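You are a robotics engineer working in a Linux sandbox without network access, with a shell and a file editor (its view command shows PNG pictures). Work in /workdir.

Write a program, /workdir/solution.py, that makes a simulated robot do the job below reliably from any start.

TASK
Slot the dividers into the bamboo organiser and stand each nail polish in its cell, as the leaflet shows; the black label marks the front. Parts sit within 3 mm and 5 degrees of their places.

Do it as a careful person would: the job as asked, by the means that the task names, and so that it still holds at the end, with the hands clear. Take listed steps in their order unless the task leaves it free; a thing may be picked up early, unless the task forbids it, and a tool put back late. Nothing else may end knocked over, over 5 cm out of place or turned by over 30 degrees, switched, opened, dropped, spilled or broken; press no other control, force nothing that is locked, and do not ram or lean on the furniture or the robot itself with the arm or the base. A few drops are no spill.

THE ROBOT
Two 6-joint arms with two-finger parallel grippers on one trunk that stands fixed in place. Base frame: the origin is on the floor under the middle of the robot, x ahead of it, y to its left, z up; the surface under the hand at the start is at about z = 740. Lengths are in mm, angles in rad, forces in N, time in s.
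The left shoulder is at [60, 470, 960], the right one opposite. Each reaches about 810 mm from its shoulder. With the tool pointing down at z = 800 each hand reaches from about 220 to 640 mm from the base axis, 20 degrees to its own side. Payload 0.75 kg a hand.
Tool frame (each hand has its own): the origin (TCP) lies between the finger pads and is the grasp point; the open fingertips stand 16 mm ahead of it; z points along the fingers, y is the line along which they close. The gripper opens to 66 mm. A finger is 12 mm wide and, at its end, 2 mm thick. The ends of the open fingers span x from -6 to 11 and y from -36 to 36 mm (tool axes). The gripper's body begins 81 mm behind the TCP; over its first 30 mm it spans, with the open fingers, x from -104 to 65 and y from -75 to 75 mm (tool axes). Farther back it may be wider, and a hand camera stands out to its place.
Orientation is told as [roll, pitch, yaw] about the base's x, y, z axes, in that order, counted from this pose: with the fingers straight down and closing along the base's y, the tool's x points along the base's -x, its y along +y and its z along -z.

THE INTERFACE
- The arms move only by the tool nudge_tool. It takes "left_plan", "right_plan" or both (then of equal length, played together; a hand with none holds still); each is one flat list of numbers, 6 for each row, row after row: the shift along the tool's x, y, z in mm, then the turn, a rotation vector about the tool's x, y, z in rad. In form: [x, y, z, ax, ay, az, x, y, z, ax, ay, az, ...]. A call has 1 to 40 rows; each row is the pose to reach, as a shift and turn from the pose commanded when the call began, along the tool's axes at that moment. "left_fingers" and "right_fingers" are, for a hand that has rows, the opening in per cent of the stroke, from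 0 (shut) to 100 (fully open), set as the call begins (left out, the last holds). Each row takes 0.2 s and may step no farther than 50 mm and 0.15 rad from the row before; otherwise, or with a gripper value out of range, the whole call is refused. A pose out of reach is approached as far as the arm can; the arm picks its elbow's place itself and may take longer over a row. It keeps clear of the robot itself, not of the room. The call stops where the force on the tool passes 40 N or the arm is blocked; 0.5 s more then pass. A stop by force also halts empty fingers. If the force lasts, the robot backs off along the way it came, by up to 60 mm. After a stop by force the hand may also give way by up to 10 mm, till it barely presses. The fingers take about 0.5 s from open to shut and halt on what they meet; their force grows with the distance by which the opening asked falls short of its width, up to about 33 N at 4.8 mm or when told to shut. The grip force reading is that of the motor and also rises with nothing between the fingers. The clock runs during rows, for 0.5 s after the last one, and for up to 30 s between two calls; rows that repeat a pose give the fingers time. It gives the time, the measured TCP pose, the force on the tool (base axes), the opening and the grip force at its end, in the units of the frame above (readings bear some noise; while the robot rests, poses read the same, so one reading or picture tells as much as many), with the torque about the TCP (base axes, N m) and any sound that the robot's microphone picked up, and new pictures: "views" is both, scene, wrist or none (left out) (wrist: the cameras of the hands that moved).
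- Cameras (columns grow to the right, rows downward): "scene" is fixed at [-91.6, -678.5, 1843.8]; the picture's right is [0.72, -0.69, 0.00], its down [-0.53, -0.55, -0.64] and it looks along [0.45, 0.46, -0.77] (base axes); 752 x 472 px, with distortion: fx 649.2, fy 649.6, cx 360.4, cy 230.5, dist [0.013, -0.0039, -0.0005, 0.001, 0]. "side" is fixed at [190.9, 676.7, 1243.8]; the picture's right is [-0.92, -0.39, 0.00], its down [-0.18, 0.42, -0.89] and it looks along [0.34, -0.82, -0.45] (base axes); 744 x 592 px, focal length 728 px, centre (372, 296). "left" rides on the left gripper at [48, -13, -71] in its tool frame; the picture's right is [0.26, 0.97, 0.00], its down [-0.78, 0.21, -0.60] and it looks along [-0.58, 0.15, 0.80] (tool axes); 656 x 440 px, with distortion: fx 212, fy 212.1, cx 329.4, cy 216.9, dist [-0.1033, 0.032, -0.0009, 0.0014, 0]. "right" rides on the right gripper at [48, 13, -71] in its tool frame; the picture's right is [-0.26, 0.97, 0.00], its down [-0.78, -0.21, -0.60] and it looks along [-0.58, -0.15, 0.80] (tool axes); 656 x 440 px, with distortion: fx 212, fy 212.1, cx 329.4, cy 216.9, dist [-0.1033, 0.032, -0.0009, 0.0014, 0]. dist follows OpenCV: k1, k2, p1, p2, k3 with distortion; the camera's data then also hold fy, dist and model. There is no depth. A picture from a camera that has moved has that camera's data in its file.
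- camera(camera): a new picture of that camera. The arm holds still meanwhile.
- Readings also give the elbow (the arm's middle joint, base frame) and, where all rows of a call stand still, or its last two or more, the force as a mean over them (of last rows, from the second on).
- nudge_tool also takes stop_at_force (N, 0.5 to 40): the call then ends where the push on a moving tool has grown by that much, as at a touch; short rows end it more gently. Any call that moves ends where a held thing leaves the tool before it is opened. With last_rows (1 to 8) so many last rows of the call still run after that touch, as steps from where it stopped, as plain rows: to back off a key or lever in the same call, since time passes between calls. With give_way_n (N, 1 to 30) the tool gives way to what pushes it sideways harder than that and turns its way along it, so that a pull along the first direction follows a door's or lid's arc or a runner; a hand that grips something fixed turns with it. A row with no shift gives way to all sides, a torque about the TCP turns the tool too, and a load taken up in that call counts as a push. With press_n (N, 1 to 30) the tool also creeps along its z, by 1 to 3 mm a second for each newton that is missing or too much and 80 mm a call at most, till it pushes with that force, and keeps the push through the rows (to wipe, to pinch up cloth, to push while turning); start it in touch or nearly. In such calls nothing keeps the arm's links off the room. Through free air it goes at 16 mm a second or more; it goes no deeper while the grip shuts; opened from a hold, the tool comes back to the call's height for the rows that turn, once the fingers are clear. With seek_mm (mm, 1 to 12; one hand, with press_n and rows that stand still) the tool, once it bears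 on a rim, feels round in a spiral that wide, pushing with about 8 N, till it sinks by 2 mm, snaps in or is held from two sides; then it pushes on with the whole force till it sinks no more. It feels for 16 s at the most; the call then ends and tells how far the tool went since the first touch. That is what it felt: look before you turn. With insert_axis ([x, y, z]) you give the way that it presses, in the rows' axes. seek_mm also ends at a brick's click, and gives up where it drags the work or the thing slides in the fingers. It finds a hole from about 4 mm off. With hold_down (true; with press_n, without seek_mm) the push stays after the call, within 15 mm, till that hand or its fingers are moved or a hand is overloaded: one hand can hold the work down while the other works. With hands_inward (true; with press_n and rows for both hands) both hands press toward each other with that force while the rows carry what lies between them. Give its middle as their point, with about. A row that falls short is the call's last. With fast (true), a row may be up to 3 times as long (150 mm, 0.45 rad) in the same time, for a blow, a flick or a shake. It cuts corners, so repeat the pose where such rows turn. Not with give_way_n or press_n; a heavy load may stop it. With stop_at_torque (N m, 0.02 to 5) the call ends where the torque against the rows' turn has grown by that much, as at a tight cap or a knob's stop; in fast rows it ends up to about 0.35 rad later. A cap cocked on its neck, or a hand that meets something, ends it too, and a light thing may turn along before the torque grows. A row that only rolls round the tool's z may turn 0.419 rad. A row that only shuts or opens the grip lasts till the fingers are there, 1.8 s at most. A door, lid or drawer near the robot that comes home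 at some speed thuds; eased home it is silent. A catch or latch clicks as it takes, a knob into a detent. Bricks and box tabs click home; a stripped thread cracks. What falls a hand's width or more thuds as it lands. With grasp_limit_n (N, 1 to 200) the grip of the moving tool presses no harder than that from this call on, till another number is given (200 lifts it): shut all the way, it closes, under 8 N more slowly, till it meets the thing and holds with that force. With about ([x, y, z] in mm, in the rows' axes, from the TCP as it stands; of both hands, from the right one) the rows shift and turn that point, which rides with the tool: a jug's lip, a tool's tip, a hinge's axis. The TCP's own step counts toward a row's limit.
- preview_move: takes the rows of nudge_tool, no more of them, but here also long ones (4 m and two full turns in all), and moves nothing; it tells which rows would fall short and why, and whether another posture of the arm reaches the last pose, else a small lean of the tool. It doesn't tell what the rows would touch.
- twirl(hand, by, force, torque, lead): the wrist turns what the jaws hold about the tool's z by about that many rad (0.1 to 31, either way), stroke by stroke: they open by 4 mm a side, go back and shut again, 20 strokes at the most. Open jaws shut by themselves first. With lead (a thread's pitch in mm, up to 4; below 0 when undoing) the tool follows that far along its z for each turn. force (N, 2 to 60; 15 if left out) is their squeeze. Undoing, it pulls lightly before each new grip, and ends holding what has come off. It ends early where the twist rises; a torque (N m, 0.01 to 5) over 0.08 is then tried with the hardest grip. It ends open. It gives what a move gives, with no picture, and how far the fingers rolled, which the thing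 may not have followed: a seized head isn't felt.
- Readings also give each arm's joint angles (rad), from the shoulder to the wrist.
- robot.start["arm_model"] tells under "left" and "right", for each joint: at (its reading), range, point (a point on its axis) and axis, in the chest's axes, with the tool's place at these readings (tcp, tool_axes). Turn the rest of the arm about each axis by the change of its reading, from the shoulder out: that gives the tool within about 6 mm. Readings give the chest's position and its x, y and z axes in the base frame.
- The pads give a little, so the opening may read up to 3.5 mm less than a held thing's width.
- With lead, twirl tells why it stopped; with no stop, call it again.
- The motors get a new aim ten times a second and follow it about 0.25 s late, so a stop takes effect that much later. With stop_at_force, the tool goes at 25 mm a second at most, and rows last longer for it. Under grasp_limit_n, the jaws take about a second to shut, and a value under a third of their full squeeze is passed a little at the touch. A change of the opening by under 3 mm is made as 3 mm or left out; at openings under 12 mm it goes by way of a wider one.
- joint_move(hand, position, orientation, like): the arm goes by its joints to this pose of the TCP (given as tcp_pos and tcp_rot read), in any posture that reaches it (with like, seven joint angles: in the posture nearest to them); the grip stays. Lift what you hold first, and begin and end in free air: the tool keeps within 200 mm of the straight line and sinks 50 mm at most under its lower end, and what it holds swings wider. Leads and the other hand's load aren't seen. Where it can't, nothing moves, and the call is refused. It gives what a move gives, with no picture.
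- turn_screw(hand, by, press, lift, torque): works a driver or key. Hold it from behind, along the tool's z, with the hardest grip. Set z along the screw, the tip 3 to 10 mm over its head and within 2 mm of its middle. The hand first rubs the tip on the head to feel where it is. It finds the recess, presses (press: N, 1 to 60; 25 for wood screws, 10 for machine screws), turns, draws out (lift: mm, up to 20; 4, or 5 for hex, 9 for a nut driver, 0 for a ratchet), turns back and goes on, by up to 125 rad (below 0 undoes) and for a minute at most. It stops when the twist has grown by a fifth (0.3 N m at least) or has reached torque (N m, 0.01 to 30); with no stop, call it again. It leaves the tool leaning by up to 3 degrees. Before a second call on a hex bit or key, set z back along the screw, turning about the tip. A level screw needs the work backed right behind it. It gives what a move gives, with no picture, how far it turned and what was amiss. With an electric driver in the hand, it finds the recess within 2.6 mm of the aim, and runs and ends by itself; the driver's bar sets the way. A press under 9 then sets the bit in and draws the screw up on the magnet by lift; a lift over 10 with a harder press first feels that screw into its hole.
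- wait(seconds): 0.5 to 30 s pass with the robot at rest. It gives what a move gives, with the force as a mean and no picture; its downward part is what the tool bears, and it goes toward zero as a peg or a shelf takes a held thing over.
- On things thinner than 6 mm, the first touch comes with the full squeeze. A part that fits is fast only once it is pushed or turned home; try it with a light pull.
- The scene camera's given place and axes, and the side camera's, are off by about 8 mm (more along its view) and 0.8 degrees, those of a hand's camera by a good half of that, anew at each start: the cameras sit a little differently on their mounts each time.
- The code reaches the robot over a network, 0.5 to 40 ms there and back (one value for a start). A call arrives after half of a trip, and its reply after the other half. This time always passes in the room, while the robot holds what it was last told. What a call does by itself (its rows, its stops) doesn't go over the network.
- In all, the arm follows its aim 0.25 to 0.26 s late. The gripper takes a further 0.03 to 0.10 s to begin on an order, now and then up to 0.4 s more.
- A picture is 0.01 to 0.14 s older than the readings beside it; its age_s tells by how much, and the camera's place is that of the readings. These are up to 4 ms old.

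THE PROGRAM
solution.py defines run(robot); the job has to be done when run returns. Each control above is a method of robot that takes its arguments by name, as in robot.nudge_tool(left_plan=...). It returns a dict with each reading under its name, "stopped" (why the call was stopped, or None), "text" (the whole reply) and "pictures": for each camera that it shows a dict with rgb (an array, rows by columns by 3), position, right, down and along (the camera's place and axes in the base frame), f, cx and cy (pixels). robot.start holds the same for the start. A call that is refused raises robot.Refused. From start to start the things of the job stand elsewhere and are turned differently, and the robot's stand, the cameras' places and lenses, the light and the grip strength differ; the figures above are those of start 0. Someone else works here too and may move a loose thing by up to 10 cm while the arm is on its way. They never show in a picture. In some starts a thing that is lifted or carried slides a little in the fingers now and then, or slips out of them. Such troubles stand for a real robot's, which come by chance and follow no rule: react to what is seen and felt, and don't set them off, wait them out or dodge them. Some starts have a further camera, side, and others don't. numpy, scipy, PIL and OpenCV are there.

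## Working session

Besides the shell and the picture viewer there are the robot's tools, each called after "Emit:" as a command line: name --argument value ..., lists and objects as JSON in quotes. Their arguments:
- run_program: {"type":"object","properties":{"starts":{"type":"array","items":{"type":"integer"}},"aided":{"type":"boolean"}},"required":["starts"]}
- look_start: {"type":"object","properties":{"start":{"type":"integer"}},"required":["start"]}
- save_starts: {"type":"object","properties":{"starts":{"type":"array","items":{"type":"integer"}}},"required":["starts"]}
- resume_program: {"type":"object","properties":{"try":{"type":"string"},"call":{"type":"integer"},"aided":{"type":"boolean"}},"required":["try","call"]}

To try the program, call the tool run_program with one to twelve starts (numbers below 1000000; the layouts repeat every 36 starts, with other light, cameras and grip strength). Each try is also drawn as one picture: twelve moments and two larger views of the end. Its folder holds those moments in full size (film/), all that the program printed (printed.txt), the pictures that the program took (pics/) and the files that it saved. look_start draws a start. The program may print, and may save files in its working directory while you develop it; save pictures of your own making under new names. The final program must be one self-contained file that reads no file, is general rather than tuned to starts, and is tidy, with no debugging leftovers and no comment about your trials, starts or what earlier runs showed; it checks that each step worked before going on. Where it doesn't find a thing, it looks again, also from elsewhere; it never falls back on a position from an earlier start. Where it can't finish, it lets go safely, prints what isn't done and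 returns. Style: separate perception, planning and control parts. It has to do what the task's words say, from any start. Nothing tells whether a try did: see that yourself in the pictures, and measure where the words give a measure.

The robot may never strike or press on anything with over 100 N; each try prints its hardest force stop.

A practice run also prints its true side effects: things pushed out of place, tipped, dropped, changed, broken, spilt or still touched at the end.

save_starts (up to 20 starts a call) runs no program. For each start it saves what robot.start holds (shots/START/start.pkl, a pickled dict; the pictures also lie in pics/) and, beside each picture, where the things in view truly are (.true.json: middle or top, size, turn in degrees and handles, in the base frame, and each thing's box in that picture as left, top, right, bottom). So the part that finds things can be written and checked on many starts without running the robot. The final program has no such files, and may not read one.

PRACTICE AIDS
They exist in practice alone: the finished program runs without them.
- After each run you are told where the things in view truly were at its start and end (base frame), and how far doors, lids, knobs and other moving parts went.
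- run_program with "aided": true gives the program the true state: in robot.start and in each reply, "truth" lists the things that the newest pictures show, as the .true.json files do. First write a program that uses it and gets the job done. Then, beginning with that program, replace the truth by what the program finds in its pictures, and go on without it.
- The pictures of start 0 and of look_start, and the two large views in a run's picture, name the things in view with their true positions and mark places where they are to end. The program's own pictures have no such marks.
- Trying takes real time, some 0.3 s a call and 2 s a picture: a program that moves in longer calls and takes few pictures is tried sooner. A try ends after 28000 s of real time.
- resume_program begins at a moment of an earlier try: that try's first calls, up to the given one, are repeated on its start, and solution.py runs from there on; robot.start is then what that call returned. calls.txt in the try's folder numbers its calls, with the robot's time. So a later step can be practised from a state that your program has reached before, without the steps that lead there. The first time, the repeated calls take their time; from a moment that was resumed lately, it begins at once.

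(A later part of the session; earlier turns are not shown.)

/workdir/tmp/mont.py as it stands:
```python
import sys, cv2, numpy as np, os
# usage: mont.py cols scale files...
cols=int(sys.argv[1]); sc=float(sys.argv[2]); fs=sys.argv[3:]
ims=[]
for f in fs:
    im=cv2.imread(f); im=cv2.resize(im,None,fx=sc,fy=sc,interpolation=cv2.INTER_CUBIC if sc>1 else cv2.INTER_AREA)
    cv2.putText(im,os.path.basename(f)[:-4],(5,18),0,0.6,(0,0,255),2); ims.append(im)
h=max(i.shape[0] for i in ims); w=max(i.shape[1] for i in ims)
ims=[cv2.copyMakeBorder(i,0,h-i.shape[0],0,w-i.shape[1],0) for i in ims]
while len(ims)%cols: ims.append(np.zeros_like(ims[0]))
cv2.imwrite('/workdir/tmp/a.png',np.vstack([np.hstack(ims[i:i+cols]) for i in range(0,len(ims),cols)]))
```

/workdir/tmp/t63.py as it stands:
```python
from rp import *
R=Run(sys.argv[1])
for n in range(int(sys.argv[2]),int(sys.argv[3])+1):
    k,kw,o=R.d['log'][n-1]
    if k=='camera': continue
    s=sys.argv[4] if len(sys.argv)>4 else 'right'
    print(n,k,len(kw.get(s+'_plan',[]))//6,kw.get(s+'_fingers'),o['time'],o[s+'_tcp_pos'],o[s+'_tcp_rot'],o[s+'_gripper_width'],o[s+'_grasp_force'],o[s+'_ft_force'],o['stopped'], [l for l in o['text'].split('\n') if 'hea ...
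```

```bash
cd /workdir && cat src/90_job* dev/hooks.py; cat tmp/show.sh
```

```text
# --------------------------------------------------------------------------------------------------
# Control, part 3: the job, step by step. A step starts from what the scene holds, checks its result
# and raises Trouble if that is amiss; the hands are then made safe and the step is tried again.
# --------------------------------------------------------------------------------------------------

TRIES, TRIES_PER_HOLD = 12, 4
INSET, SLOPE = 3.0, 16.0
TOLERANCE, CENTRING = 2.5, 1.7


class Job(Worker):
    def __init__(self, robot):
        super().__init__(robot)
        self.home, self.undone, self.pushed, self.tries_with_hold = None, list(PARTS), set(), 0

    # The organiser

    def survey(self):
        """Finds all things, and by its label the organiser's front."""
        scene = self.scene
        self.search(["organiser", "rack", *CELLS])
        feet = np.array([scene.pose(colour)[:2, 3] for colour in CELLS])
        self.tray = rectangle(pose((*(feet.max(0) + feet.min(0)) / 2, 0)), np.ptp(feet, axis=0) / 2 + 41)
        for lookout in LOOKOUTS[2:]:
            self.go_to_lookout(lookout)
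            votes = sum(scene.label_side(view) for view in self.body.look(SIDES) if scene.locate([view], "organiser"))
            if votes < 0:
                scene.place("organiser", "table", scene.pose("organiser") @ HALF_TURN, level_spread(5, 2))
            if votes:
                return
        raise Trouble("the organiser's label is not seen")

    def slide_map(self):
        return SlideMap(self.scene.chains, self.scene.pose("organiser"), self.outlines())

    def slide(self, goal):
        """Takes the organiser by its side walls and slides it over the table."""
        body, scene = self.body, self.scene

        def route():
            path = self.slide_map().path(goal)
            holds, count = plan_wall_grips(scene.chains, path)
            if count < 2:
                raise Trouble("there is no free way for the organiser")
            place = scene.pose("organiser")
            return path[:count], {side: Grip(place @ hold, WALL_OPENING, WALL + RIB) for side, hold in holds.items()}

        for _ in range(4):
            if distance(scene.pose("organiser"), goal) < 10:
                return
            grips = self.reach_for("organiser", lambda: route()[1], {})
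            path = route()[0]
            self.close_on("organiser", grips)
            holds = {side: scene.pose(f"{side} tool", "organiser") for side in SIDES}
            places = [blend(a, b, part) for a, b in zip([scene.pose("organiser"), *path[1:]], path[1:]) for part in (0.5, 1)]
            try:
                body.follow({side: [place @ holds[side] for place in places] for side in SIDES}, free=False, rest=2)
            finally:
                moved = blend(*[body.tool(side) @ inverse(holds[side]) for side in SIDES], 0.5)
                scene.place("organiser", "table", flat_pose(*moved[:2, 3], path[0][2, 3], yaw_of(moved)), level_spread(5, 2))
            body.fingers(dict.fromkeys(SIDES, WALL_OPENING))
            self.lift(SIDES, 70)
            self.expect(SIDES, "organiser")
        raise Trouble("the organiser does not slide to where it is wanted")

    def prepare(self, stages):
        """Slides the organiser to where the first of these stages can be done, unless it stands well."""
        if stage_efforts(self.scene.chains, self.scene.pose("organiser"), stages[0]).max() > MOST_EFFORT:
            goal = self.slide_map().workplace(stages)
            if goal is None:
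                raise Trouble("there is no place for the organiser within reach")
            self.slide(goal)

    def hold(self, name, stages):
        """Has a part in hand. A hold with which too many tries have failed is given up."""
        if self.scene.held(hand_for(name)) != name:
            self.prepare(stages)
            self.take(name)
            self.tries_with_hold = 0
        self.tries_with_hold += 1
        if self.tries_with_hold > TRIES_PER_HOLD:
            self.take_anew(name)

    def take_anew(self, name):
        self.set_down(hand_for(name))
        raise Trouble(f"{title(name)} cannot be brought to its place as it is held")

    # Dividers. Their slot is given in the organiser's frame, with its x pointing away from the shoulder.

    def misfit(self, name, slot):
        """A divider's two bottom corners in its slot's frame: how far along it, sideways and over the rim they are."""
        ends = np.outer((-1, 1), X * DIVIDER_HALF[DIVIDER_KINDS[name]])
        place = nearest_half_turn(self.scene.pose(name, "organiser"), slot)
        return (apply(inverse(slot) @ place, ends - Z * DIVIDER_HEIGHT) - ends).T

    def is_in_grooves(self, name):
        along, aside, above = self.misfit(name, SLOTS[name])
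        return self.scene.is_upright(name) and np.abs(along).max() < 10 and np.abs(aside).max() < 4 and above.max() < -5

    def entry(self, name, slot, inset, near, far):
        """The tool's pose that holds the divider at its slot: so far from the near wall, its ends this high."""
        divider = self.scene.pose("organiser") @ slot @ entry_pose(DIVIDER_KINDS[name], inset, near, far)
        return divider @ self.scene.pose("left tool", name)

    def is_well_held(self, name, slot):
        """Whether the divider can go all the way into its slot as it lies in the fingers."""
        tools = np.array([self.entry(name, slot, INSET, 0, SLOPE), self.entry(name, slot, 0, -DIVIDER_HEIGHT, -DIVIDER_HEIGHT)])
        return (serves(DIVIDER_KINDS[name], self.scene.pose("left tool", name))
                and strain(self.scene.chains["left"], tools, 0, slack=6).max() <= 0)

    def hover(self, name, slot):
        """Brings the held divider over its slot, near end low, and sees how it lies in the fingers."""
        scene, place = self.scene, self.scene.pose("organiser") @ slot
        for _ in range(4):
            if not self.is_well_held(name, slot):
                self.take_anew(name)
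            above = self.entry(name, slot, INSET, 24, 24 + SLOPE)
            self.travel({"left": self.raised("left", above, 10), **self.watcher("left", place[:3, 3] + Z * 15, place[:3, 0])},
                        clear=RIM + 35)
            self.body.move({"left": self.raised("left", above, 0)}, step=8)
            self.watch("left", 6, 4)
            if (np.abs(self.misfit(name, slot) - [(INSET, INSET), (0, 0), (24, 24 + SLOPE)]).max() < 8
                    and serves(DIVIDER_KINDS[name], scene.pose("left tool", name))):
                return
        raise Trouble(f"{title(name)} does not come over its slot")

    def feel_in(self, name, start, end, way, swing, swings, offset=0.0):
        """Moves the held divider while swinging one of its ends from side to side, so that this finds its groove."""
        arm, corner = self.body.arms["left"], X * way * DIVIDER_HALF[DIVIDER_KINDS[name]] - Z * DIVIDER_HEIGHT
        held, goals = self.scene.pose(name, "left tool"), []
        for part in np.linspace(0, 1, 6 * swings + 1)[1:]:
            tool = blend(start, end, part)
            point, anchor = apply(tool @ held, [corner, corner * (-1, 1, 1)])
            goals.append(arm.swung(tool, anchor, point, way * offset + swing * np.sin(swings * np.pi * part)))
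        self.body.follow({"left": goals}, free=False)

    def enter_near_groove(self, name, slot):
        """Sets the near end into its groove and draws it against the wall."""
        for height in (12, 4):
            tool = self.entry(name, slot, INSET, height, height + SLOPE)
            corner = apply(tool @ self.scene.pose(name, "left tool"), (-DIVIDER_HALF[DIVIDER_KINDS[name]], 0, -DIVIDER_HEIGHT))
            tool = self.body.arms["left"].eased(tool, corner)
            self.body.move({"left": tool}, step=6)
        inside, along = shifted(tool, -12 * Z), (self.scene.pose("organiser") @ slot)[:3, 0]
        self.feel_in(name, tool, inside, -1, 3.0, 3)
        self.feel_in(name, inside, shifted(inside, -4 * Z - (INSET + 2.5) * along), -1, 1.5, 2)
        self.watch("left", 0.7, 3)
        if self.misfit(name, slot)[2, 0] > -3:
            raise Trouble(f"{title(name)} does not find its first groove")

    def enter_far_groove(self, name, slot):
        """Lowers the far end, the near one staying against the wall, and goes on lower while it is not seen to be in."""
        near, far = np.minimum(self.misfit(name, slot)[2], (-7, 4))
        start = self.entry(name, slot, -1.5, near, far)
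        self.body.move({"left": start}, step=5, free=False)
        for depth in (10, 14, 18):
            end = self.entry(name, slot, -4, min(near, 3 - depth), min(far - 6, -depth))
            self.feel_in(name, start, end, 1, 3.0, 5, -self.misfit(name, slot)[1, 1])
            self.watch("left", 0.7, 3)
            start, (near, far) = self.body.tool("left"), self.misfit(name, slot)[2]
            if max(near, far) < -2.5:
                return
            if not -22 < near < -3:
                break
        raise Trouble(f"{title(name)} does not find its second groove")

    def push_home(self, name, slot):
        """Levels the divider in its grooves and pushes it down, the harder the more it sticks; then lets go."""
        body, scene = self.body, self.scene
        depth, floor = min(self.misfit(name, slot)[2].min(), -12), -DIVIDER_HEIGHT
        body.move({"left": [self.entry(name, slot, -1, z, z) for z in (depth, floor - 4)]}, step=6, free=False)
        for beyond in (12, 22):
            if self.misfit(name, slot)[2].mean() > floor + 1:
                body.move({"left": self.raised("left", self.entry(name, slot, -1, floor, floor), -beyond)}, step=6, free=False)
        between_walls = shifted(scene.pose(name, "organiser"), -self.misfit(name, slot)[0].mean() * slot[:3, 0])
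        scene.put(name, "organiser", between_walls, spread((0.6, 0.4, 3), (0.3, 1.5, 0.2)))
        scene.loosen("organiser", level_spread(1.5, 0.5))
        self.let_go("left", DIVIDER_OPENING)

    def fit_divider(self, name):
        """Puts a divider in. One that sticks in its grooves is pushed once more, and after that drawn out again."""
        scene = self.scene
        if name in scene.lost:
            self.seek(name)
        started = not scene.held("left") and self.is_in_grooves(name)
        if started and self.check(name):
            return
        self.hold(name, ["long", "short", "bottles"][DIVIDER_KINDS[name] == "short":])
        slot = inverse(scene.pose("organiser")) @ facing_away(scene.chains["left"], scene.pose("organiser") @ SLOTS[name])
        if started and name not in self.pushed:
            self.pushed.add(name)
        else:
            self.pushed.discard(name)
            if self.body.tool("left")[2, 3] < TABLE + RIM + 40:
                self.lift(["left"], DIVIDER_LIFT, step=15)
            self.hover(name, slot)
            self.enter_near_groove(name, slot)
            self.enter_far_groove(name, slot)
        self.push_home(name, slot)
        if not self.check(name):
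            raise Trouble(f"{title(name)} does not go all the way down")

    # Bottles

    def put_bottle(self, colour):
        """Lowers the held bottle into the middle of its cell and lets go."""
        body, scene = self.body, self.scene
        turned = plan_turn(scene, scene.chains["right"], colour)
        if turned is None:
            self.take_anew(colour)

        def tool_at(height):
            return scene.pose("organiser") @ CELLS[colour] @ pose(Z * height) @ turned @ scene.pose("right tool", colour)

        watcher = self.watcher("right", apply(scene.pose("organiser") @ CELLS[colour], Z * (RIM + 9)))
        self.travel({"right": self.raised("right", tool_at(BOTTLE_LIFT), 0), **watcher})
        self.expect(["left"], "organiser")
        self.travel({"right": tool_at(RIM + 22)})
        body.move({"right": tool_at(RIM + 12)}, step=10)
        self.watch("right", 5, 3)
        if distance(body.tool("right"), tool_at(RIM + 12), 60) > 12:
            raise Trouble(f"{title(colour)} is not over its cell")
        for heights in [(RIM - 3, 22, 11, 2.5)] + [(16, 9, 2.5)] * 4:
            body.descend({"right": tool_at(0)}, heights, scene.pose(colour, "right tool")[:3, 3])
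            foot = scene.pose(colour, "organiser")[:2, 3]
            if np.linalg.norm(foot - CELLS[colour][:2, 3]) < 1.1:
                break
        scene.put(colour, "organiser", flat_pose(*foot, FLOOR, yaw_of(turned)), spread((2, 2, 0.3), (0.5, 0.5, 0)))
        self.let_go("right", BOTTLE_RELEASE)

    def stand_bottle(self, colour):
        if colour in self.scene.lost:
            self.seek(colour)
        if not self.scene.held("right") and self.error(colour) < 10 and self.check(colour):
            return
        self.hold(colour, ["bottles"])
        self.put_bottle(colour)
        if not self.check(colour):
            raise Trouble(f"{title(colour)} is not in the middle of its cell")

    # Checks

    def error(self, name):
        """How far a part is from its place. For a divider in its grooves that is how high it still stands."""
        if name in CELLS:
            return distance(self.scene.pose(name, "organiser"), CELLS[name], 0) if self.scene.is_upright(name) else np.inf
        return self.misfit(name, SLOTS[name])[2].max() + DIVIDER_HEIGHT if self.is_in_grooves(name) else np.inf

    def check(self, name):
        """Whether both hands' cameras see a part well within the tolerance of its place."""
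        if name not in self.observe([other_hand(hand_for(name)), hand_for(name)], ["organiser", name]):
            self.scene.lose(name)
            raise Trouble(f"{title(name)} is not seen at its place")
        good = self.error(name) < (CENTRING if name in CELLS else TOLERANCE)
        if good and name in SLOTS:
            self.scene.put(name, "organiser", SLOTS[name], spread((0.3, 0.2, 0.1), 0.1))
        return good

    def inspect(self, names):
        """Looks at the organiser from three sides; gives those of the parts that are not seen at their places."""
        scene, side, seen = self.scene, hand_for(names[0]), set()
        for name in names:
            scene.loosen(name, spread((2, 2, 0), 0) if name in CELLS else spread((0, 0, 1.5), (0, 0.5, 0)))
        for view in self.tour(side, viewpoints(scene.chains[side], apply(scene.pose("organiser"), Z * RIM))):
            seen |= {name for name in names if scene.track(view, name)}
        amiss = [name for name in names if name not in seen or self.error(name) > TOLERANCE]
        for name in names:
            if name in SLOTS and name not in amiss:
                scene.put(name, "organiser", SLOTS[name], spread((0.3, 0.2, 0.1), 0.1))
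        return amiss

    # The whole job

    def attempt(self, step, *arguments, tries=TRIES):
        for count in range(1, tries + 1):
            try:
                self.recover()
                return step(*arguments)
            except Trouble:
                if count == tries:
                    raise

    def slide_home(self):
        try:
            self.attempt(self.slide, self.home, tries=4)
        except Trouble as trouble:
            print("The organiser is not back where it stood:", trouble)

    def put_all(self, step, names, last=False):
        """Puts parts in, after the last ones slides the organiser home, and mends what an inspection then shows."""
        amiss = names
        for _ in range(3):
            for name in amiss:
                self.attempt(step, name)
                self.undone.remove(name)
            if last:
                self.slide_home()
            amiss = self.attempt(self.inspect, names)
            self.undone += amiss
            if not amiss:
                return
        raise Trouble("not all parts stay in their places")

    def do(self):
        self.attempt(self.survey, tries=3)
        self.home = self.scene.pose("organiser")
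        self.put_all(self.fit_divider, list(SLOTS))
        self.put_all(self.stand_bottle, list(CELLS), last=True)

    def withdraw(self):
        """Sets down what is still held, puts an unfinished organiser back if its way is known, and takes both hands away."""
        for side in SIDES:
            if self.scene.held(side):
                self.set_down(side)
        if self.undone and self.home is not None and not self.scene.lost:
            self.slide_home()
        self.go_to_lookout(LOOKOUTS[-1])


def run(robot):
    job = Job(robot)
    try:
        job.do()
    except Trouble as trouble:
        print(f"Stopped: {trouble}. Not in place:", ", ".join(map(title, job.undone)) or "nothing that is known")
    try:
        job.attempt(job.withdraw, tries=3)
    except Trouble as trouble:
        print("The hands could not be taken clear:", trouble)
# ---- development hooks (not part of the final program)
import pickle as _pk, os as _os, copy as _copy, time as _time, traceback as _tb
np.set_printoptions(precision=2,suppress=True,linewidth=200)
import json as _json, builtins as _b
_OPT=_json.load(open('/workdir/dev/opts.json'))
_out=open('dbg.txt','w')
def print(*a,**k): _b.print(*a,file=_out,flush=True,**k)
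_S=dict(n=0,log=[],looks=[],fits=[],truth=None,moves=[])
class _Robot:
    def __init__(s,r): s.r=r; s.start=r.start; s.Refused=r.Refused; _S['reply']=r.start
    def __getattr__(s,k):
        f=getattr(s.r,k)
        def g(**kw):
            o=f(**kw); _S['n']+=1
            _S['log'].append((k,kw,{a:b for a,b in o.items() if a!='pictures'}))
            if 'time' in o: _S['reply']=o
            if o.get('truth'): _S['truth']=o['truth']
            if 'out of reach' in o['text'] or 'thud' in o['text'] or 'sound' in o['text'] or 'heard' in o['text']: print('[%d] !!'%_S['n'],k,o['stopped'],[l for l in o['text'].split('\n') if not l.startswith(('left_','right_','chest','time'))and 'joints allow' not in l])
            return o
        return g
def _versus(names):
    sc=_S.get('scene'); T=_S['truth']; org=[t for t in T or [] if 'organiser' in t['name']]
    if not org or not sc.knows('organiser'): return ''
    O=flat_pose(*org[0]['centre'][:2],740,np.radians(org[0]['yaw']+90)); out=''
    for n in dict.fromkeys(names):
        if n in('organiser','rack') or not sc.knows(n) or n in sc.lost or (sc.parent(n) in('table','rack') and sc.is_upright(n)): continue
        e=apply(sc.pose(n,'organiser'),Z*(39 if n in CELLS else -20)); w=apply(O,e)
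        t=min([t for t in T if ('bottle' in t['name'])==(n in CELLS)],key=lambda t:np.linalg.norm(t['centre']-w))
        out+='| %s true-est %s tilt %s'%(n[:3]+n[-1],(t['centre']-w).round(1),t['tilt'])
    return out
def _flush():
    if _S['fits']:
        v=_S['fits'][0][0]; im=cv2.resize(v.rgb[:,:,::-1].astype(np.uint8),None,fx=1.5,fy=1.5,interpolation=cv2.INTER_CUBIC); txt=''
        for _,name,f in _S['fits']:
            txt+=' %s %.2f/%d s%.1f'%(name[:3]+name[-1],f.share,f.in_view,getattr(f,'surprise',-1))
            for p,g in zip(getattr(f,'pixels',[]),getattr(f,'good',[])): cv2.circle(im,tuple(int(round(16*c)) for c in (p+.5)*1.5-.5),14,(255,0,0) if g else (0,0,255),-1,cv2.LINE_AA,4)
        cv2.putText(im,'%d'%v.n+txt[:110],(5,im.shape[0]-8),0,0.55,(0,255,255),1,cv2.LINE_AA); cv2.imwrite('d%03d.jpg'%v.n,im,[1,88])
        print('   [%d] %s:%s'%(v.n,v.camera[:5],txt[:150]),_versus([n for _,n,f in _S['fits']]))
    _S['fits']=[]
_fit=Scene.fit
def _fit2(self,view,name):
    f=_fit(self,view,name)
    if _S['fits'] and _S['fits'][0][0] is not view: _flush()
    _S['fits'].append((view,name,f)); return f
Scene.fit=_fit2
_look=Body.look
def _look2(self,cameras):
    _flush(); vs=_look(self,cameras); _S['scene']=self.scene
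    sc=_copy.copy(self.scene); sc.frames={k:_copy.copy(f) for k,f in sc.frames.items()}; sc.covariance=sc.covariance.copy()
    for k in ('angles','opening','shapes'): setattr(sc,k,dict(getattr(sc,k)))
    for i,v in enumerate(vs):
        v.n=_S['n']-len(vs)+1+i
        _S['looks'].append((v.n,cameras[i],{k:(dict(vars(f),chain=None),type(f).__name__) for k,f in sc.frames.items()},sc.covariance.astype(np.float32),sc.angles,sc.opening,list(sc.shapes),set(sc.lost)))
    return vs
Body.look=_look2
_follow=Body.follow
def _follow2(self,goals,free=True,**kw):
    _flush(); n0=_S['n']; want={s:self.arms[s].solve(g[-1]) if len(g)<6 else self.arms[s].course(g)[-1] for s,g in goals.items()}; q0={s:self.arms[s].angles for s in goals}
    r=_follow(self,goals,free,**kw)
    for s,g in goals.items():
        a=self.arms[s]; _S['moves'].append((_S['n'],s,free,q0[s],want[s],a.angles,a.aim,a.way,gap(g[-1],a.tool)))
    return r
Body.follow=_follow2
_mis=Job.misfit
def _mis2(self,name,slot):
    import sys as _s
    _flush(); m=_mis(self,name,slot); print('      %-11s along %.1f side %s up %s F %s'%(_s._getframe(1).f_code.co_name,m[0,0],m[1].round(1),m[2].round(1),_S['reply']['left_ft_force'])); return m
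Job.misfit=_mis2
_err=Job.error
def _err2(self,c):
    import sys as _s
    _flush(); m=_err(self,c)
    if m<20: print('      error %s %.1f'%(c,m),(self.scene.pose(c,'organiser')[:3,3]-PARTS[c][:3,3]).round(1))
    return m
Job.error=_err2
def _desc(p): return '%s z-axis %s x-axis %s'%(p[:3,3].round(),p[:3,2].round(2),p[:3,0].round(2))
_pg=plan_grip
def plan_grip(scene,chain,name,failed):
    g=_pg(scene,chain,name,failed); _flush()
    print('      grip',name,_desc(scene.pose(name)),None if g is None else 'open %.0f width %.0f crowd %.0f held %s tilt %.0f'%(g.opening,g.width,crowding(g,scene.obstacles(name)),(inverse(scene.pose(name))@g.tool)[:3,3].round(),np.degrees(tilt_of(inverse(scene.pose(name))@g.tool)))); return g
_pr=plan_rest
def plan_rest(scene,side,outlines):
    r=_pr(scene,side,outlines); _flush(); print('      rest',None if r is None else _desc(r)); return r
_su=Scene.suspect
def _su2(self,views,name,near,radius):
    r=_su(self,views,name,near,radius); _flush(); print('      suspect',None if r is None else _desc(r)); return r
Scene.suspect=_su2
def _dropper(method):
    f=getattr(Job,method)
    def g(self,name,*a):
        d=_OPT.get('drop',{}).get(name)
        if d:
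            frame,x,y,z,yaw,tilt,roll=d.pop(0); side=hand_for(name)
            base=np.eye(4) if frame=='base' else self.scene.pose(frame)
            T=base@pose((x,y,z),turn(Z,np.radians(yaw))@turn(X,np.radians(roll)))@tool_pose((0,0,0),0,np.radians(tilt))
            self.travel({side:shifted(T,Z*30),other_hand(side):lookout_pose(other_hand(side),*LOOKOUTS[-1])},clear=120); self.body.move({side:T})
            print('[%d] INJECTED DROP'%_S['n']); self.body.fingers({side:66}); self.lift([side],70); self.body.fingers({side:0})
        return f(self,name,*a)
    setattr(Job,method,g)
_dropper('hover'); _dropper('put_bottle')
_tk=Job.take
_rng=np.random.default_rng(int(_time.time()*1000)%100000); _slipped=set()
def _tk2(self,name):
    _tk(self,name); sl=_OPT.get('slip'); side=hand_for(name)
    if sl and name not in _slipped:
        _slipped.add(name); h=_rng.uniform(sl[0],sl[1]); T=self.raised(side,self.body.tool(side),h)
        T=T@twist_pose(np.r_[_rng.normal(0,sl[2],2),0,_rng.normal(0,0.012*sl[2],3)])
        self.body.move({side:T},step=15,free=False); print('[%d] INJECTED DROP %s h=%.0f'%(_S['n'],name,h))
        self.body.fingers({side:self.scene.opening[side]+9}); self.lift([side],25); self.body.fingers({side:0})
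Job.take=_tk2
_at=Job.attempt
def _at2(self,step,*a,**k):
    try: return _at(self,step,*a,**k)
    except Trouble:
        if 'slip' not in _OPT or not a or not isinstance(a[0],str): raise
        print('[%d] GAVE UP Error'%_S['n'],a[0]); _OPT['only']=[n for n in _OPT.get('only',PARTS) if n!=a[0]]
        for s in SIDES:
            if self.scene.held(s): self.body.fingers({s:66}); self.scene.lose(self.scene.held(s))
Job.attempt=_at2
_ins=Job.inspect
Job.inspect=lambda self,names:_ins(self,[n for n in names if n in _OPT.get('only',PARTS)])
_pa=Job.put_all
def _pa2(self,step,names,last=False):
    names=[n for n in names if n in _OPT.get('only',PARTS)]
    if names: return _pa(self,step,names,last and 'only' not in _OPT)
Job.put_all=_pa2
def _ti(self,*a): Exception.__init__(self,*a); _flush(); print('[%d] TROUBLE'%_S['n'],*a)
Trouble.__init__=_ti
def _wrap(name):
    f=getattr(Job,name)
    def g(self,*a,**k):
        _flush(); print('[%d] t=%.0f %s'%(_S['n'],_S['reply']['time'],name),*[x for x in a if isinstance(x,str) or isinstance(x,list) and len(x)<4])
        _S[name]=_S.get(name,0)+1
        if _S[name]>_OPT.get(name,99): raise SystemError('dev stop')
        sh=_OPT.get('shift',{}).pop(' '.join([name]+[x for x in a if isinstance(x,str)]),None)
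        if sh:
            sc=self.scene
            for w in ([c for c in CELLS if sc.parent(c)=='table'] if sh[0]=='tray' else [sh[0]]):
                P=sc.pose(w); P=shifted(P@pose(rotation=turn(Z,np.radians(sh[3]))),(sh[1],sh[2],0)); sc.frames[w].local=inverse(sc.pose(sc.parent(w)))@P
            print('[%d] INJECTED SHIFT'%_S['n'],sh)
        try: return f(self,*a,**k)
        finally: _flush()
    setattr(Job,name,g)
for _n in ('survey','slide','set_down','push_home','take','hover','put_bottle','search','seek','inspect','withdraw'):
    if hasattr(Job,_n): _wrap(_n)
_run=run
def run(robot):
    global _OPT
    if isinstance(_OPT,list):
        _k=int(open('/workdir/dev/counter').read()); open('/workdir/dev/counter','w').write(str(_k+1)); _OPT=_OPT[_k%len(_OPT)]
    print('OPT',_OPT); t=_time.time(); c=_time.process_time()
    try: _run(_Robot(robot))
    except Exception: print(_tb.format_exc())
    _flush(); print('calls',_S['n'],'looks',len(_S['looks']),'real %.0f cpu %.0f'%(_time.time()-t,_time.process_time()-c))
    _b.print(''.join(l[:110].rstrip()+'\n' for l in open('dbg.txt').readlines() if ('TROUBLE' in l or 'INJECT' in l) and 'slip' not in _OPT or 'Error' in l or l.startswith(('calls','Stopped','The ')))[-1200:])
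    _pk.dump(dict(start={k:v for k,v in robot.start.items() if k!='pictures'},log=_S['log'],looks=_S['looks'],moves=_S['moves']),open('log.pkl','wb'))
#!/bin/bash
# show.sh run from to [all]
awk -v a=$2 -v b=$3 'match($0,/\[[0-9]+\]/) && RSTART<5 {n=substr($0,RSTART+1,RLENGTH-2)+0} n>=a && n<=b' /workdir/runs/$1/dbg.txt | if [ -n "$4" ]; then cat; else grep -v "^   \[\|is_in_gr\|  error       along\|  push_home"; fi | cut -c1-170
```

```bash
cd /workdir && for s in 182 185 189 191 196 197; do echo "=== $s"; grep -n "INJECT\|GAVE UP" runs/040_start$s/dbg.txt | cut -c1-80 | tr '\n' ';' | sed 's/INJECTED DROP //g'; echo; done; tmp/show.sh 040_start185 10 140
```

```text
=== 182
24:[38] divider 2 h=56;119:[154] divider 4 h=65;303:[409] GAVE UP Error divider 4;309:[419] divider 6 h=52;508:[698] GAVE UP Error divider 6;519:[713] divider 1 h=59;670:[869] GAVE UP Error divider 1;682:[884] divider 3 h=50;966:[1239] GAVE UP Error divider 3;972:[1247] divider 5 h=57;1123:[1420] GAVE UP Error divider 5;1129:[1429] divider 7 h=35;
=== 185
22:[34] divider 2 h=64;177:[259] GAVE UP Error divider 2;183:[269] divider 4 h=64;345:[481] GAVE UP Error divider 4;351:[489] divider 6 h=35;395:[536] divider 1 h=44;655:[897] GAVE UP Error divider 1;667:[912] divider 3 h=64;927:[1267] GAVE UP Error divider 3;946:[1290] divider 5 h=41;1174:[1607] GAVE UP Error divider 5;1180:[1615] divider 7 h=33;
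=== 189
32:[53] divider 2 h=48;82:[103] divider 4 h=37;126:[150] divider 6 h=56;262:[288] GAVE UP Error divider 6;275:[310] divider 1 h=50;417:[481] GAVE UP Error divider 1;423:[489] divider 3 h=60;491:[561] divider 5 h=32;921:[1092] GAVE UP Error divider 5;947:[1130] divider 7 h=62;
=== 191
22:[33] divider 2 h=59;238:[339] GAVE UP Error divider 2;244:[347] divider 4 h=33;288:[394] divider 6 h=52;512:[676] divider 1 h=47;556:[723] divider 3 h=31;600:[770] divider 5 h=36;664:[837] divider 7 h=58;
=== 196
22:[33] divider 2 h=59;225:[329] GAVE UP Error divider 2;231:[337] divider 4 h=42;275:[384] divider 6 h=47;319:[431] divider 1 h=63;396:[521] divider 3 h=37;445:[572] divider 5 h=50;579:[709] GAVE UP Error divider 5;585:[717] divider 7 h=56;
=== 197
22:[33] divider 2 h=44;66:[80] divider 4 h=60;110:[126] divider 6 h=50;196:[236] divider 1 h=39;240:[283] divider 3 h=55;338:[396] divider 5 h=49;604:[775] GAVE UP Error divider 5;610:[783] divider 7 h=58;
[11] t=20 slide
[25] t=45 take divider 2
      grip divider 2 [548. 160. 785.] z-axis [ 0. -0.  1.] x-axis [ 1.   -0.07 -0.  ] open 19 width 5 crowd 5 held [  5.   0. -15.] tilt 15
[34] INJECTED DROP divider 2 h=64
[37] TROUBLE long divider 2 slipped out of the fingers
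[39] t=72 seek divider 2
      suspect [553. 131. 782.] z-axis [-0.03 -0.44  0.9 ] x-axis [ 1.   -0.05  0.01]
[51] t=96 take divider 2
      grip divider 2 [551. 127. 781.] z-axis [-0.03 -0.48  0.88] x-axis [ 1.   -0.06 -0.  ] open 34 width 5 crowd 37 held [  8.   4. -15.] tilt 25
[58] TROUBLE long divider 2 is not in the fingers
[60] t=119 seek divider 2
      suspect [552. 137. 782.] z-axis [-0.02 -0.34  0.94] x-axis [ 1.   -0.05  0.01]
[72] t=144 take divider 2
      grip divider 2 [550. 134. 783.] z-axis [-0.02 -0.35  0.94] x-axis [ 1.   -0.06 -0.  ] open 25 width 5 crowd 31 held [-22.   1. -15.] tilt 10
[79] TROUBLE long divider 2 is not in the fingers
[81] t=166 seek divider 2
      suspect [555. 139. 782.] z-axis [-0.02 -0.34  0.94] x-axis [ 1.   -0.07 -0.01]
[93] t=190 take divider 2
      grip divider 2 [550. 143. 783.] z-axis [-0.01 -0.19  0.98] x-axis [ 1.   -0.07 -0.  ] open 23 width 5 crowd 26 held [-22.  -1. -15.] tilt 10
[95] TROUBLE long divider 2 is not where it was
[96] t=203 seek divider 2
      suspect [553. 141. 782.] z-axis [-0.03 -0.31  0.95] x-axis [ 1.   -0.06  0.01]
[108] t=227 take divider 2
      grip divider 2 [550. 143. 783.] z-axis [-0.01 -0.2   0.98] x-axis [ 1.   -0.07 -0.  ] open 23 width 5 crowd 26 held [-22.  -1. -15.] tilt 10
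[115] TROUBLE long divider 2 is not in the fingers
[117] t=249 seek divider 2
      suspect [551. 143. 782.] z-axis [-0.03 -0.36  0.93] x-axis [ 1.   -0.07  0.01]
[129] t=275 take divider 2
      grip divider 2 [550. 140. 784.] z-axis [-0.03 -0.42  0.91] x-axis [ 1.   -0.08 -0.  ] open 45 width 5 crowd 26 held [  3.   9. -11.] tilt 10
[136] TROUBLE long divider 2 is not in the fingers
[138] t=303 seek divider 2
```

```bash
cd /workdir && ls runs/040_start185 | head -30; python tmp/mont.py 2 0.7 runs/040_start185/d0{41,45,49,53}.jpg 2>&1 | tail -1; ls runs/040_start185/d0[3-6]*.jpg; tmp/show.sh 040_start185 34 60 all
```

```text
calls.txt
d004.jpg
d005.jpg
d007.jpg
d008.jpg
d010.jpg
d011.jpg
d013.jpg
d014.jpg
d016.jpg
d017.jpg
d024.jpg
d025.jpg
d028.jpg
d030.jpg
d041.jpg
d043.jpg
d045.jpg
d047.jpg
d049.jpg
d051.jpg
d053.jpg
d055.jpg
d062.jpg
d064.jpg
d066.jpg
d068.jpg
d070.jpg
d072.jpg
d074.jpg
runs/040_start185/d030.jpg
runs/040_start185/d041.jpg
runs/040_start185/d043.jpg
runs/040_start185/d045.jpg
runs/040_start185/d047.jpg
runs/040_start185/d049.jpg
runs/040_start185/d051.jpg
runs/040_start185/d053.jpg
runs/040_start185/d055.jpg
runs/040_start185/d062.jpg
runs/040_start185/d064.jpg
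runs/040_start185/d066.jpg
runs/040_start185/d068.jpg
[34] INJECTED DROP divider 2 h=64
[37] TROUBLE long divider 2 slipped out of the fingers
[39] t=72 seek divider 2
   [41] left : orgr 0.97/284 s-1.0 rack 0.85/1015 s-1.0 div2 0.18/180 s-1.0 div2 0.05/77 s-1.0 
   [43] left : orgr 0.97/239 s-1.0 rack 0.85/918 s-1.0 div2 0.05/158 s-1.0 div2 0.06/221 s-1.0 
   [45] left : orgr 0.98/348 s-1.0 rack 0.85/949 s-1.0 div2 0.18/197 s-1.0 div2 0.05/202 s-1.0 
      suspect [553. 131. 782.] z-axis [-0.03 -0.44  0.9 ] x-axis [ 1.   -0.05  0.01]
   [47] left : orgr 0.97/291 s-1.0 rack 0.83/1065 s-1.0 div2 0.51/221 s-1.0 div2 0.05/81 s-1.0 div2 0.90/121 s-1.0 div2 0.68/111 s-1.0 
   [49] left : orgr 0.96/283 s-1.0 rack 0.86/951 s-1.0 div2 0.90/100 s-1.0 div2 0.69/133 s-1.0 div2 0.54/136 s-1.0 
   [51] left : orgr 0.97/353 s-1.0 rack 0.85/992 s-1.0 div2 0.91/110 s-1.0 div2 0.96/152 s-1.0 div2 0.78/130 s-1.0 
      is_in_grooves along -115.9 side [247.4  -5.2] up [-38.9 -38. ] F [5.6, -5.2, -3.8]
[51] t=96 take divider 2
      grip divider 2 [551. 127. 781.] z-axis [-0.03 -0.48  0.88] x-axis [ 1.   -0.06 -0.  ] open 34 width 5 crowd 37 held [  8.   4. -15.] tilt 25
   [53] left : rack 0.78/1095 s-1.0 rack 0.79/1092 s-1.0 rack 0.78/1036 s-1.0 rack 0.52/1113 s-1.0 rack 0.60/1056 s-1.0 div2 0.94/71 s-1.0 div2 0.94/72 s-1.0 div2 0 
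   [55] left : rack 0.75/973 s-1.0 rack 0.75/984 s-1.0 rack 0.65/817 s-1.0 rack 0.51/1010 s-1.0 rack 0.65/897 s-1.0 div2 0.99/70 s-1.0 div2 0.99/71 s-1.0 div2 0.97/ 
[58] TROUBLE long divider 2 is not in the fingers
[60] t=119 seek divider 2
```

```bash
cd /workdir && python tmp/mont.py 2 0.8 runs/040_start185/d0{47,49,51,55}.jpg; cat runs/040_start185/calls.txt | sed -n 50,62p | cut -c1-200; python tmp/t63.py 040_start185 52 60 left
```

```text
50 95.6 s nudge_tool
51 95.6 s camera
52 104.0 s nudge_tool
53 104.0 s camera
54 108.0 s nudge_tool
55 108.0 s camera
56 111.4 s nudge_tool
57 112.8 s nudge_tool
58 114.1 s nudge_tool
59 115.4 s nudge_tool
60 118.6 s nudge_tool
61 126.1 s nudge_tool
62 126.1 s camera
52 nudge_tool 36 50.83519214448442 104.0 [558.7, 111.2, 838.3] [0.349, -0.452, -0.263] 33.8 0.1 [1.0, -0.3, 4.0] None []
54 nudge_tool 8 None 108.0 [559.3, 123.1, 802.6] [0.344, -0.433, -0.26] 33.8 0.0 [-1.7, -0.7, 3.4] None []
56 nudge_tool 5 None 111.4 [557.8, 124.9, 784.8] [0.34, -0.431, -0.263] 33.8 0.4 [0.5, -2.3, 4.2] None []
57 nudge_tool 4 None 112.8 [557.8, 125.7, 775.3] [0.339, -0.431, -0.264] 34.1 0.9 [1.9, -2.8, 4.6] None []
58 nudge_tool 4 0.0 114.1 [556.4, 123.9, 773.9] [0.331, -0.429, -0.264] 15.6 32.5 [-11.7, 9.1, 5.4] None []
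59 nudge_tool 4 44.84848484848485 115.4 [556.6, 127.5, 772.2] [0.34, -0.421, -0.265] 29.4 0.1 [-6.1, 5.2, 3.3] None []
60 nudge_tool 13 None 118.6 [556.2, 128.1, 870.8] [0.34, -0.413, -0.259] 29.4 0.0 [5.8, -4.8, -5.7] None []
```

View /workdir/tmp/a.png

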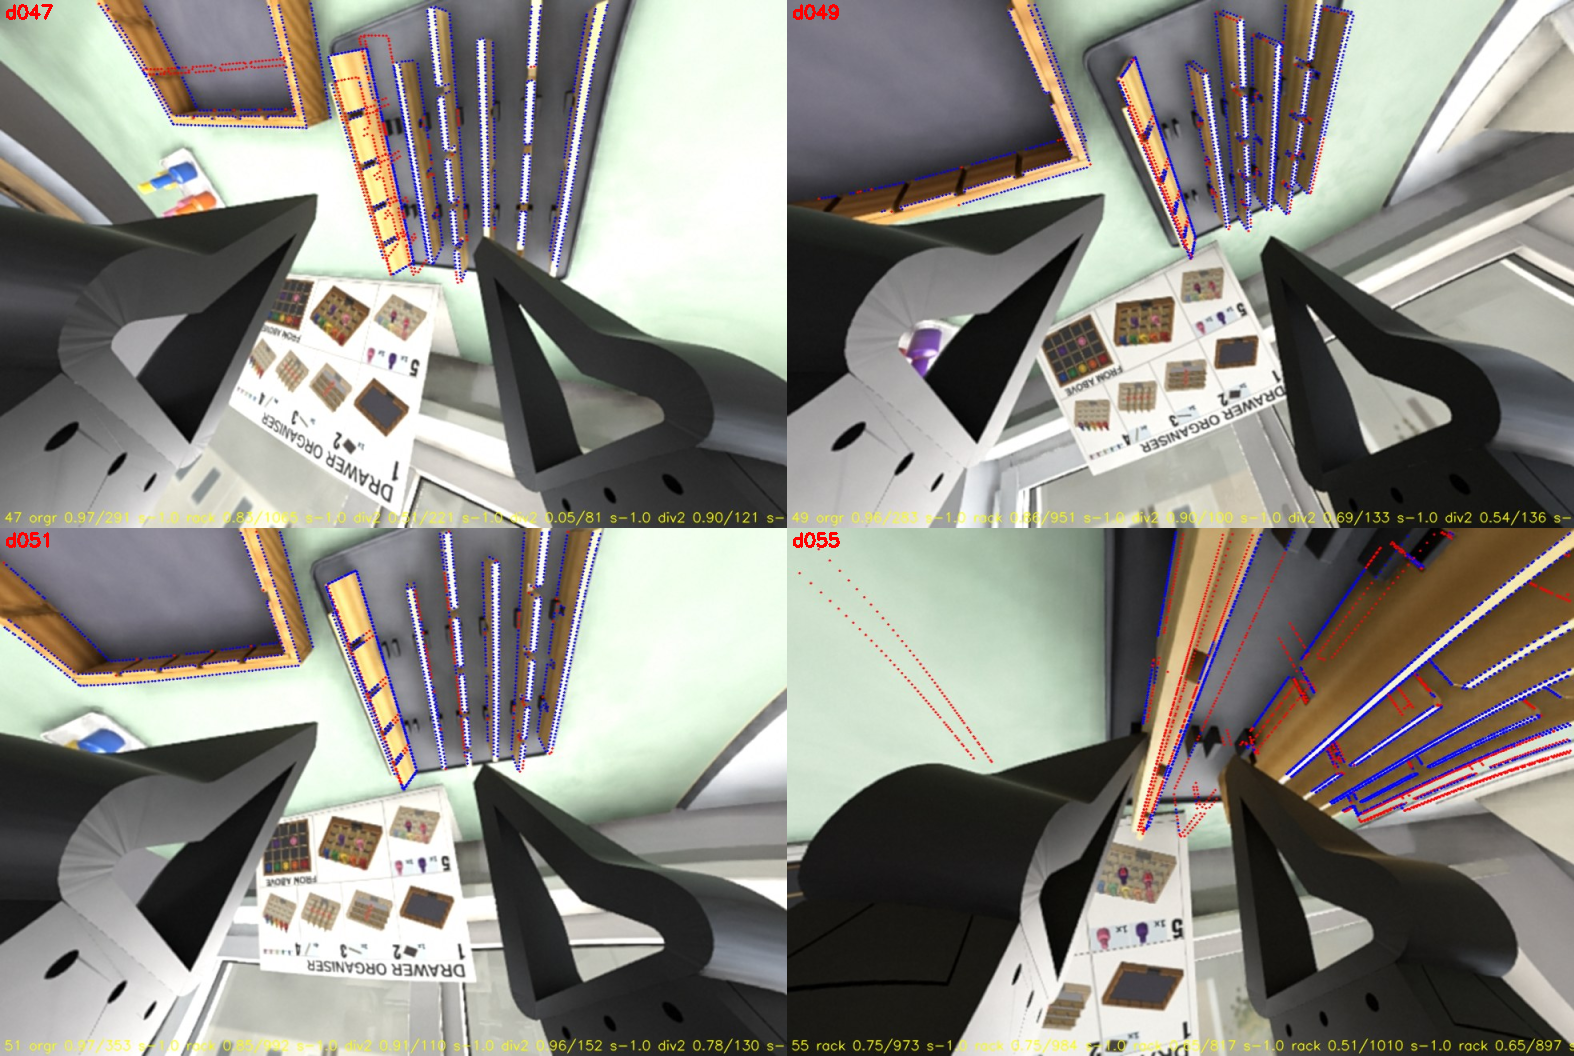

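```bash
cd /workdir && tmp/show.sh 040_start182 154 260 | grep -v "^\[.*seek\|suspect"; echo; tmp/show.sh 040_start189 150 290 | grep -v "^\[.*seek"; echo; tmp/show.sh 040_start191 33 130 | grep -v "^\[.*seek\|suspect"
```

```text
[154] INJECTED DROP divider 4 h=65
[157] TROUBLE long divider 4 slipped out of the fingers
[170] t=352 take divider 4
      grip divider 4 [608. 384. 783.] z-axis [-0.    0.57  0.82] x-axis [ 1.   -0.03  0.02] open 40 width 5 crowd 47 held [  3.  -5. -15.] tilt 10
[177] TROUBLE long divider 4 is not in the fingers
[191] t=399 take divider 4
      grip divider 4 [607. 369. 786.] z-axis [0.   0.19 0.98] x-axis [-1.    0.03 -0.  ] open 23 width 5 crowd 27 held [ 22.  -1. -15.] tilt 10
[195] t=412 search ['rack']
      grip divider 4 [606. 370. 784.] z-axis [0.01 0.2  0.98] x-axis [-1.    0.03 -0.  ] open 23 width 5 crowd 26 held [ 22.  -1. -15.] tilt 10
[205] TROUBLE long divider 4 is not in the fingers
[219] t=470 take divider 4
      grip divider 4 [606. 366. 785.] z-axis [0.   0.22 0.98] x-axis [ 1.   -0.02  0.  ] open 21 width 5 crowd 28 held [ 29.   1. -15.] tilt 10
[226] TROUBLE long divider 4 is not in the fingers
[240] t=517 take divider 4
      grip divider 4 [606. 364. 786.] z-axis [0.   0.2  0.98] x-axis [ 1.   -0.03  0.  ] open 22 width 5 crowd 28 held [-22.   1. -15.] tilt 10
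[244] TROUBLE long divider 4 is not where it was
[257] t=557 take divider 4
      grip divider 4 [606. 364. 786.] z-axis [0.   0.2  0.98] x-axis [ 1.   -0.03  0.  ] open 22 width 5 crowd 26 held [-22.   1. -15.] tilt 10

[150] INJECTED DROP divider 6 h=56
[153] TROUBLE long divider 6 slipped out of the fingers
      suspect [547. 262. 745.] z-axis [ 0.02 -0.34 -0.94] x-axis [-1.    0.04 -0.04]
[166] t=291 take divider 6
      grip divider 6 [553. 266. 755.] z-axis [-0.05 -0.55 -0.83] x-axis [-1.    0.04  0.03] None
[166] TROUBLE long divider 6 is out of reach
      suspect [553. 275. 784.] z-axis [0.05 0.31 0.95] x-axis [ 1.   -0.06 -0.03]
[178] t=310 take divider 6
      grip divider 6 [554. 266. 754.] z-axis [-0.05 -0.56 -0.83] x-axis [ 1.   -0.04 -0.03] None
[178] TROUBLE long divider 6 is out of reach
      suspect [553. 274. 784.] z-axis [0.05 0.32 0.95] x-axis [ 1.   -0.06 -0.03]
[190] t=328 take divider 6
      grip divider 6 [554. 266. 753.] z-axis [-0.05 -0.56 -0.83] x-axis [ 1.   -0.04 -0.03] None
[190] TROUBLE long divider 6 is out of reach
      suspect [547. 275. 783.] z-axis [0.02 0.3  0.95] x-axis [-1.    0.04  0.  ]
[202] t=347 take divider 6
      grip divider 6 [555. 265. 752.] z-axis [-0.04 -0.56 -0.83] x-axis [-1.    0.04  0.02] None
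[202] TROUBLE long divider 6 is out of reach
      suspect [552. 275. 781.] z-axis [0.   0.35 0.94] x-axis [ 1.   -0.05  0.02]
[214] t=365 take divider 6
      grip divider 6 [555. 265. 753.] z-axis [-0.04 -0.56 -0.83] x-axis [ 1.   -0.04 -0.02] None
[214] TROUBLE long divider 6 is out of reach
      suspect [553. 275. 784.] z-axis [0.05 0.36 0.93] x-axis [ 1.   -0.05 -0.04]
[226] t=383 take divider 6
      grip divider 6 [554. 265. 754.] z-axis [-0.06 -0.56 -0.83] x-axis [ 1.   -0.04 -0.04] None
[226] TROUBLE long divider 6 is out of reach
      suspect [551. 275. 784.] z-axis [0.03 0.35 0.94] x-axis [ 1.   -0.05 -0.02]
[238] t=402 take divider 6
      grip divider 6 [554. 265. 754.] z-axis [-0.05 -0.56 -0.83] x-axis [ 1.   -0.04 -0.04] None
[238] TROUBLE long divider 6 is out of reach
      suspect [541. 277. 787.] z-axis [0.04 0.37 0.93] x-axis [-1.    0.04  0.02]
[250] t=420 take divider 6
      grip divider 6 [551. 273. 752.] z-axis [-0.02 -0.4  -0.92] x-axis [-1.    0.04  0.01] None
[250] TROUBLE long divider 6 is out of reach
      suspect [548. 261. 742.] z-axis [ 0.01 -0.34 -0.94] x-axis [-1.    0.04 -0.03]
[262] t=439 take divider 6
      grip divider 6 [554. 265. 754.] z-axis [-0.05 -0.55 -0.83] x-axis [-1.    0.04  0.04] None
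[262] TROUBLE long divider 6 is out of reach
      suspect [552. 274. 781.] z-axis [0.01 0.31 0.95] x-axis [ 1.   -0.05  0.01]
[274] t=457 take divider 6
      grip divider 6 [555. 265. 752.] z-axis [-0.04 -0.56 -0.83] x-axis [ 1.   -0.04 -0.02] None
[274] TROUBLE long divider 6 is out of reach
      suspect [524. 262. 741.] z-axis [-0.03 -0.29 -0.96] x-axis [ 1.   -0.06 -0.01]
      suspect [617. 175. 858.] z-axis [-0.26  0.74 -0.62] x-axis [ 0.87 -0.11 -0.49]
[288] t=479 take divider 6
      grip divider 6 [557. 264. 748.] z-axis [-0.02 -0.59 -0.8 ] x-axis [ 1.   -0.04  0.  ] None
[288] TROUBLE long divider 6 is out of reach
[288] GAVE UP Error divider 6
[288] t=479 slide

[33] INJECTED DROP divider 2 h=59
[36] TROUBLE long divider 2 slipped out of the fingers
[50] t=92 take divider 2
      grip divider 2 [544. 291. 772.] z-axis [0.03 0.93 0.36] x-axis [ 1.   -0.04  0.01] open 69 width 5 crowd 26 held [  3. -19. -16.] tilt 10
[57] TROUBLE long divider 2 is not in the fingers
[81] t=164 take divider 2
      grip divider 2 [550. 278. 769.] z-axis [0.03 0.93 0.37] x-axis [-1.    0.03 -0.  ] open 69 width 5 crowd 65 held [ -3.  15. -19.] tilt 10
[88] TROUBLE long divider 2 is not in the fingers
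[112] t=234 take divider 2
      grip divider 2 [552. 269. 766.] z-axis [0.02 0.96 0.28] x-axis [-1.    0.02 -0.  ] open 62 width 5 crowd 85 held [-28.  16. -14.] tilt 10
[116] t=246 search ['rack']
      grip divider 2 [553. 269. 767.] z-axis [0.02 0.96 0.27] x-axis [-1.    0.02 -0.  ] open 62 width 5 crowd 87 held [-28.  16. -14.] tilt 10
[123] t=268 search ['rack']
      grip divider 2 [553. 269. 768.] z-axis [0.   0.96 0.27] x-axis [-1.    0.01 -0.02] open 62 width 5 crowd 56 held [-27.  20. -10.] tilt 10
[130] t=289 search ['rack']
```

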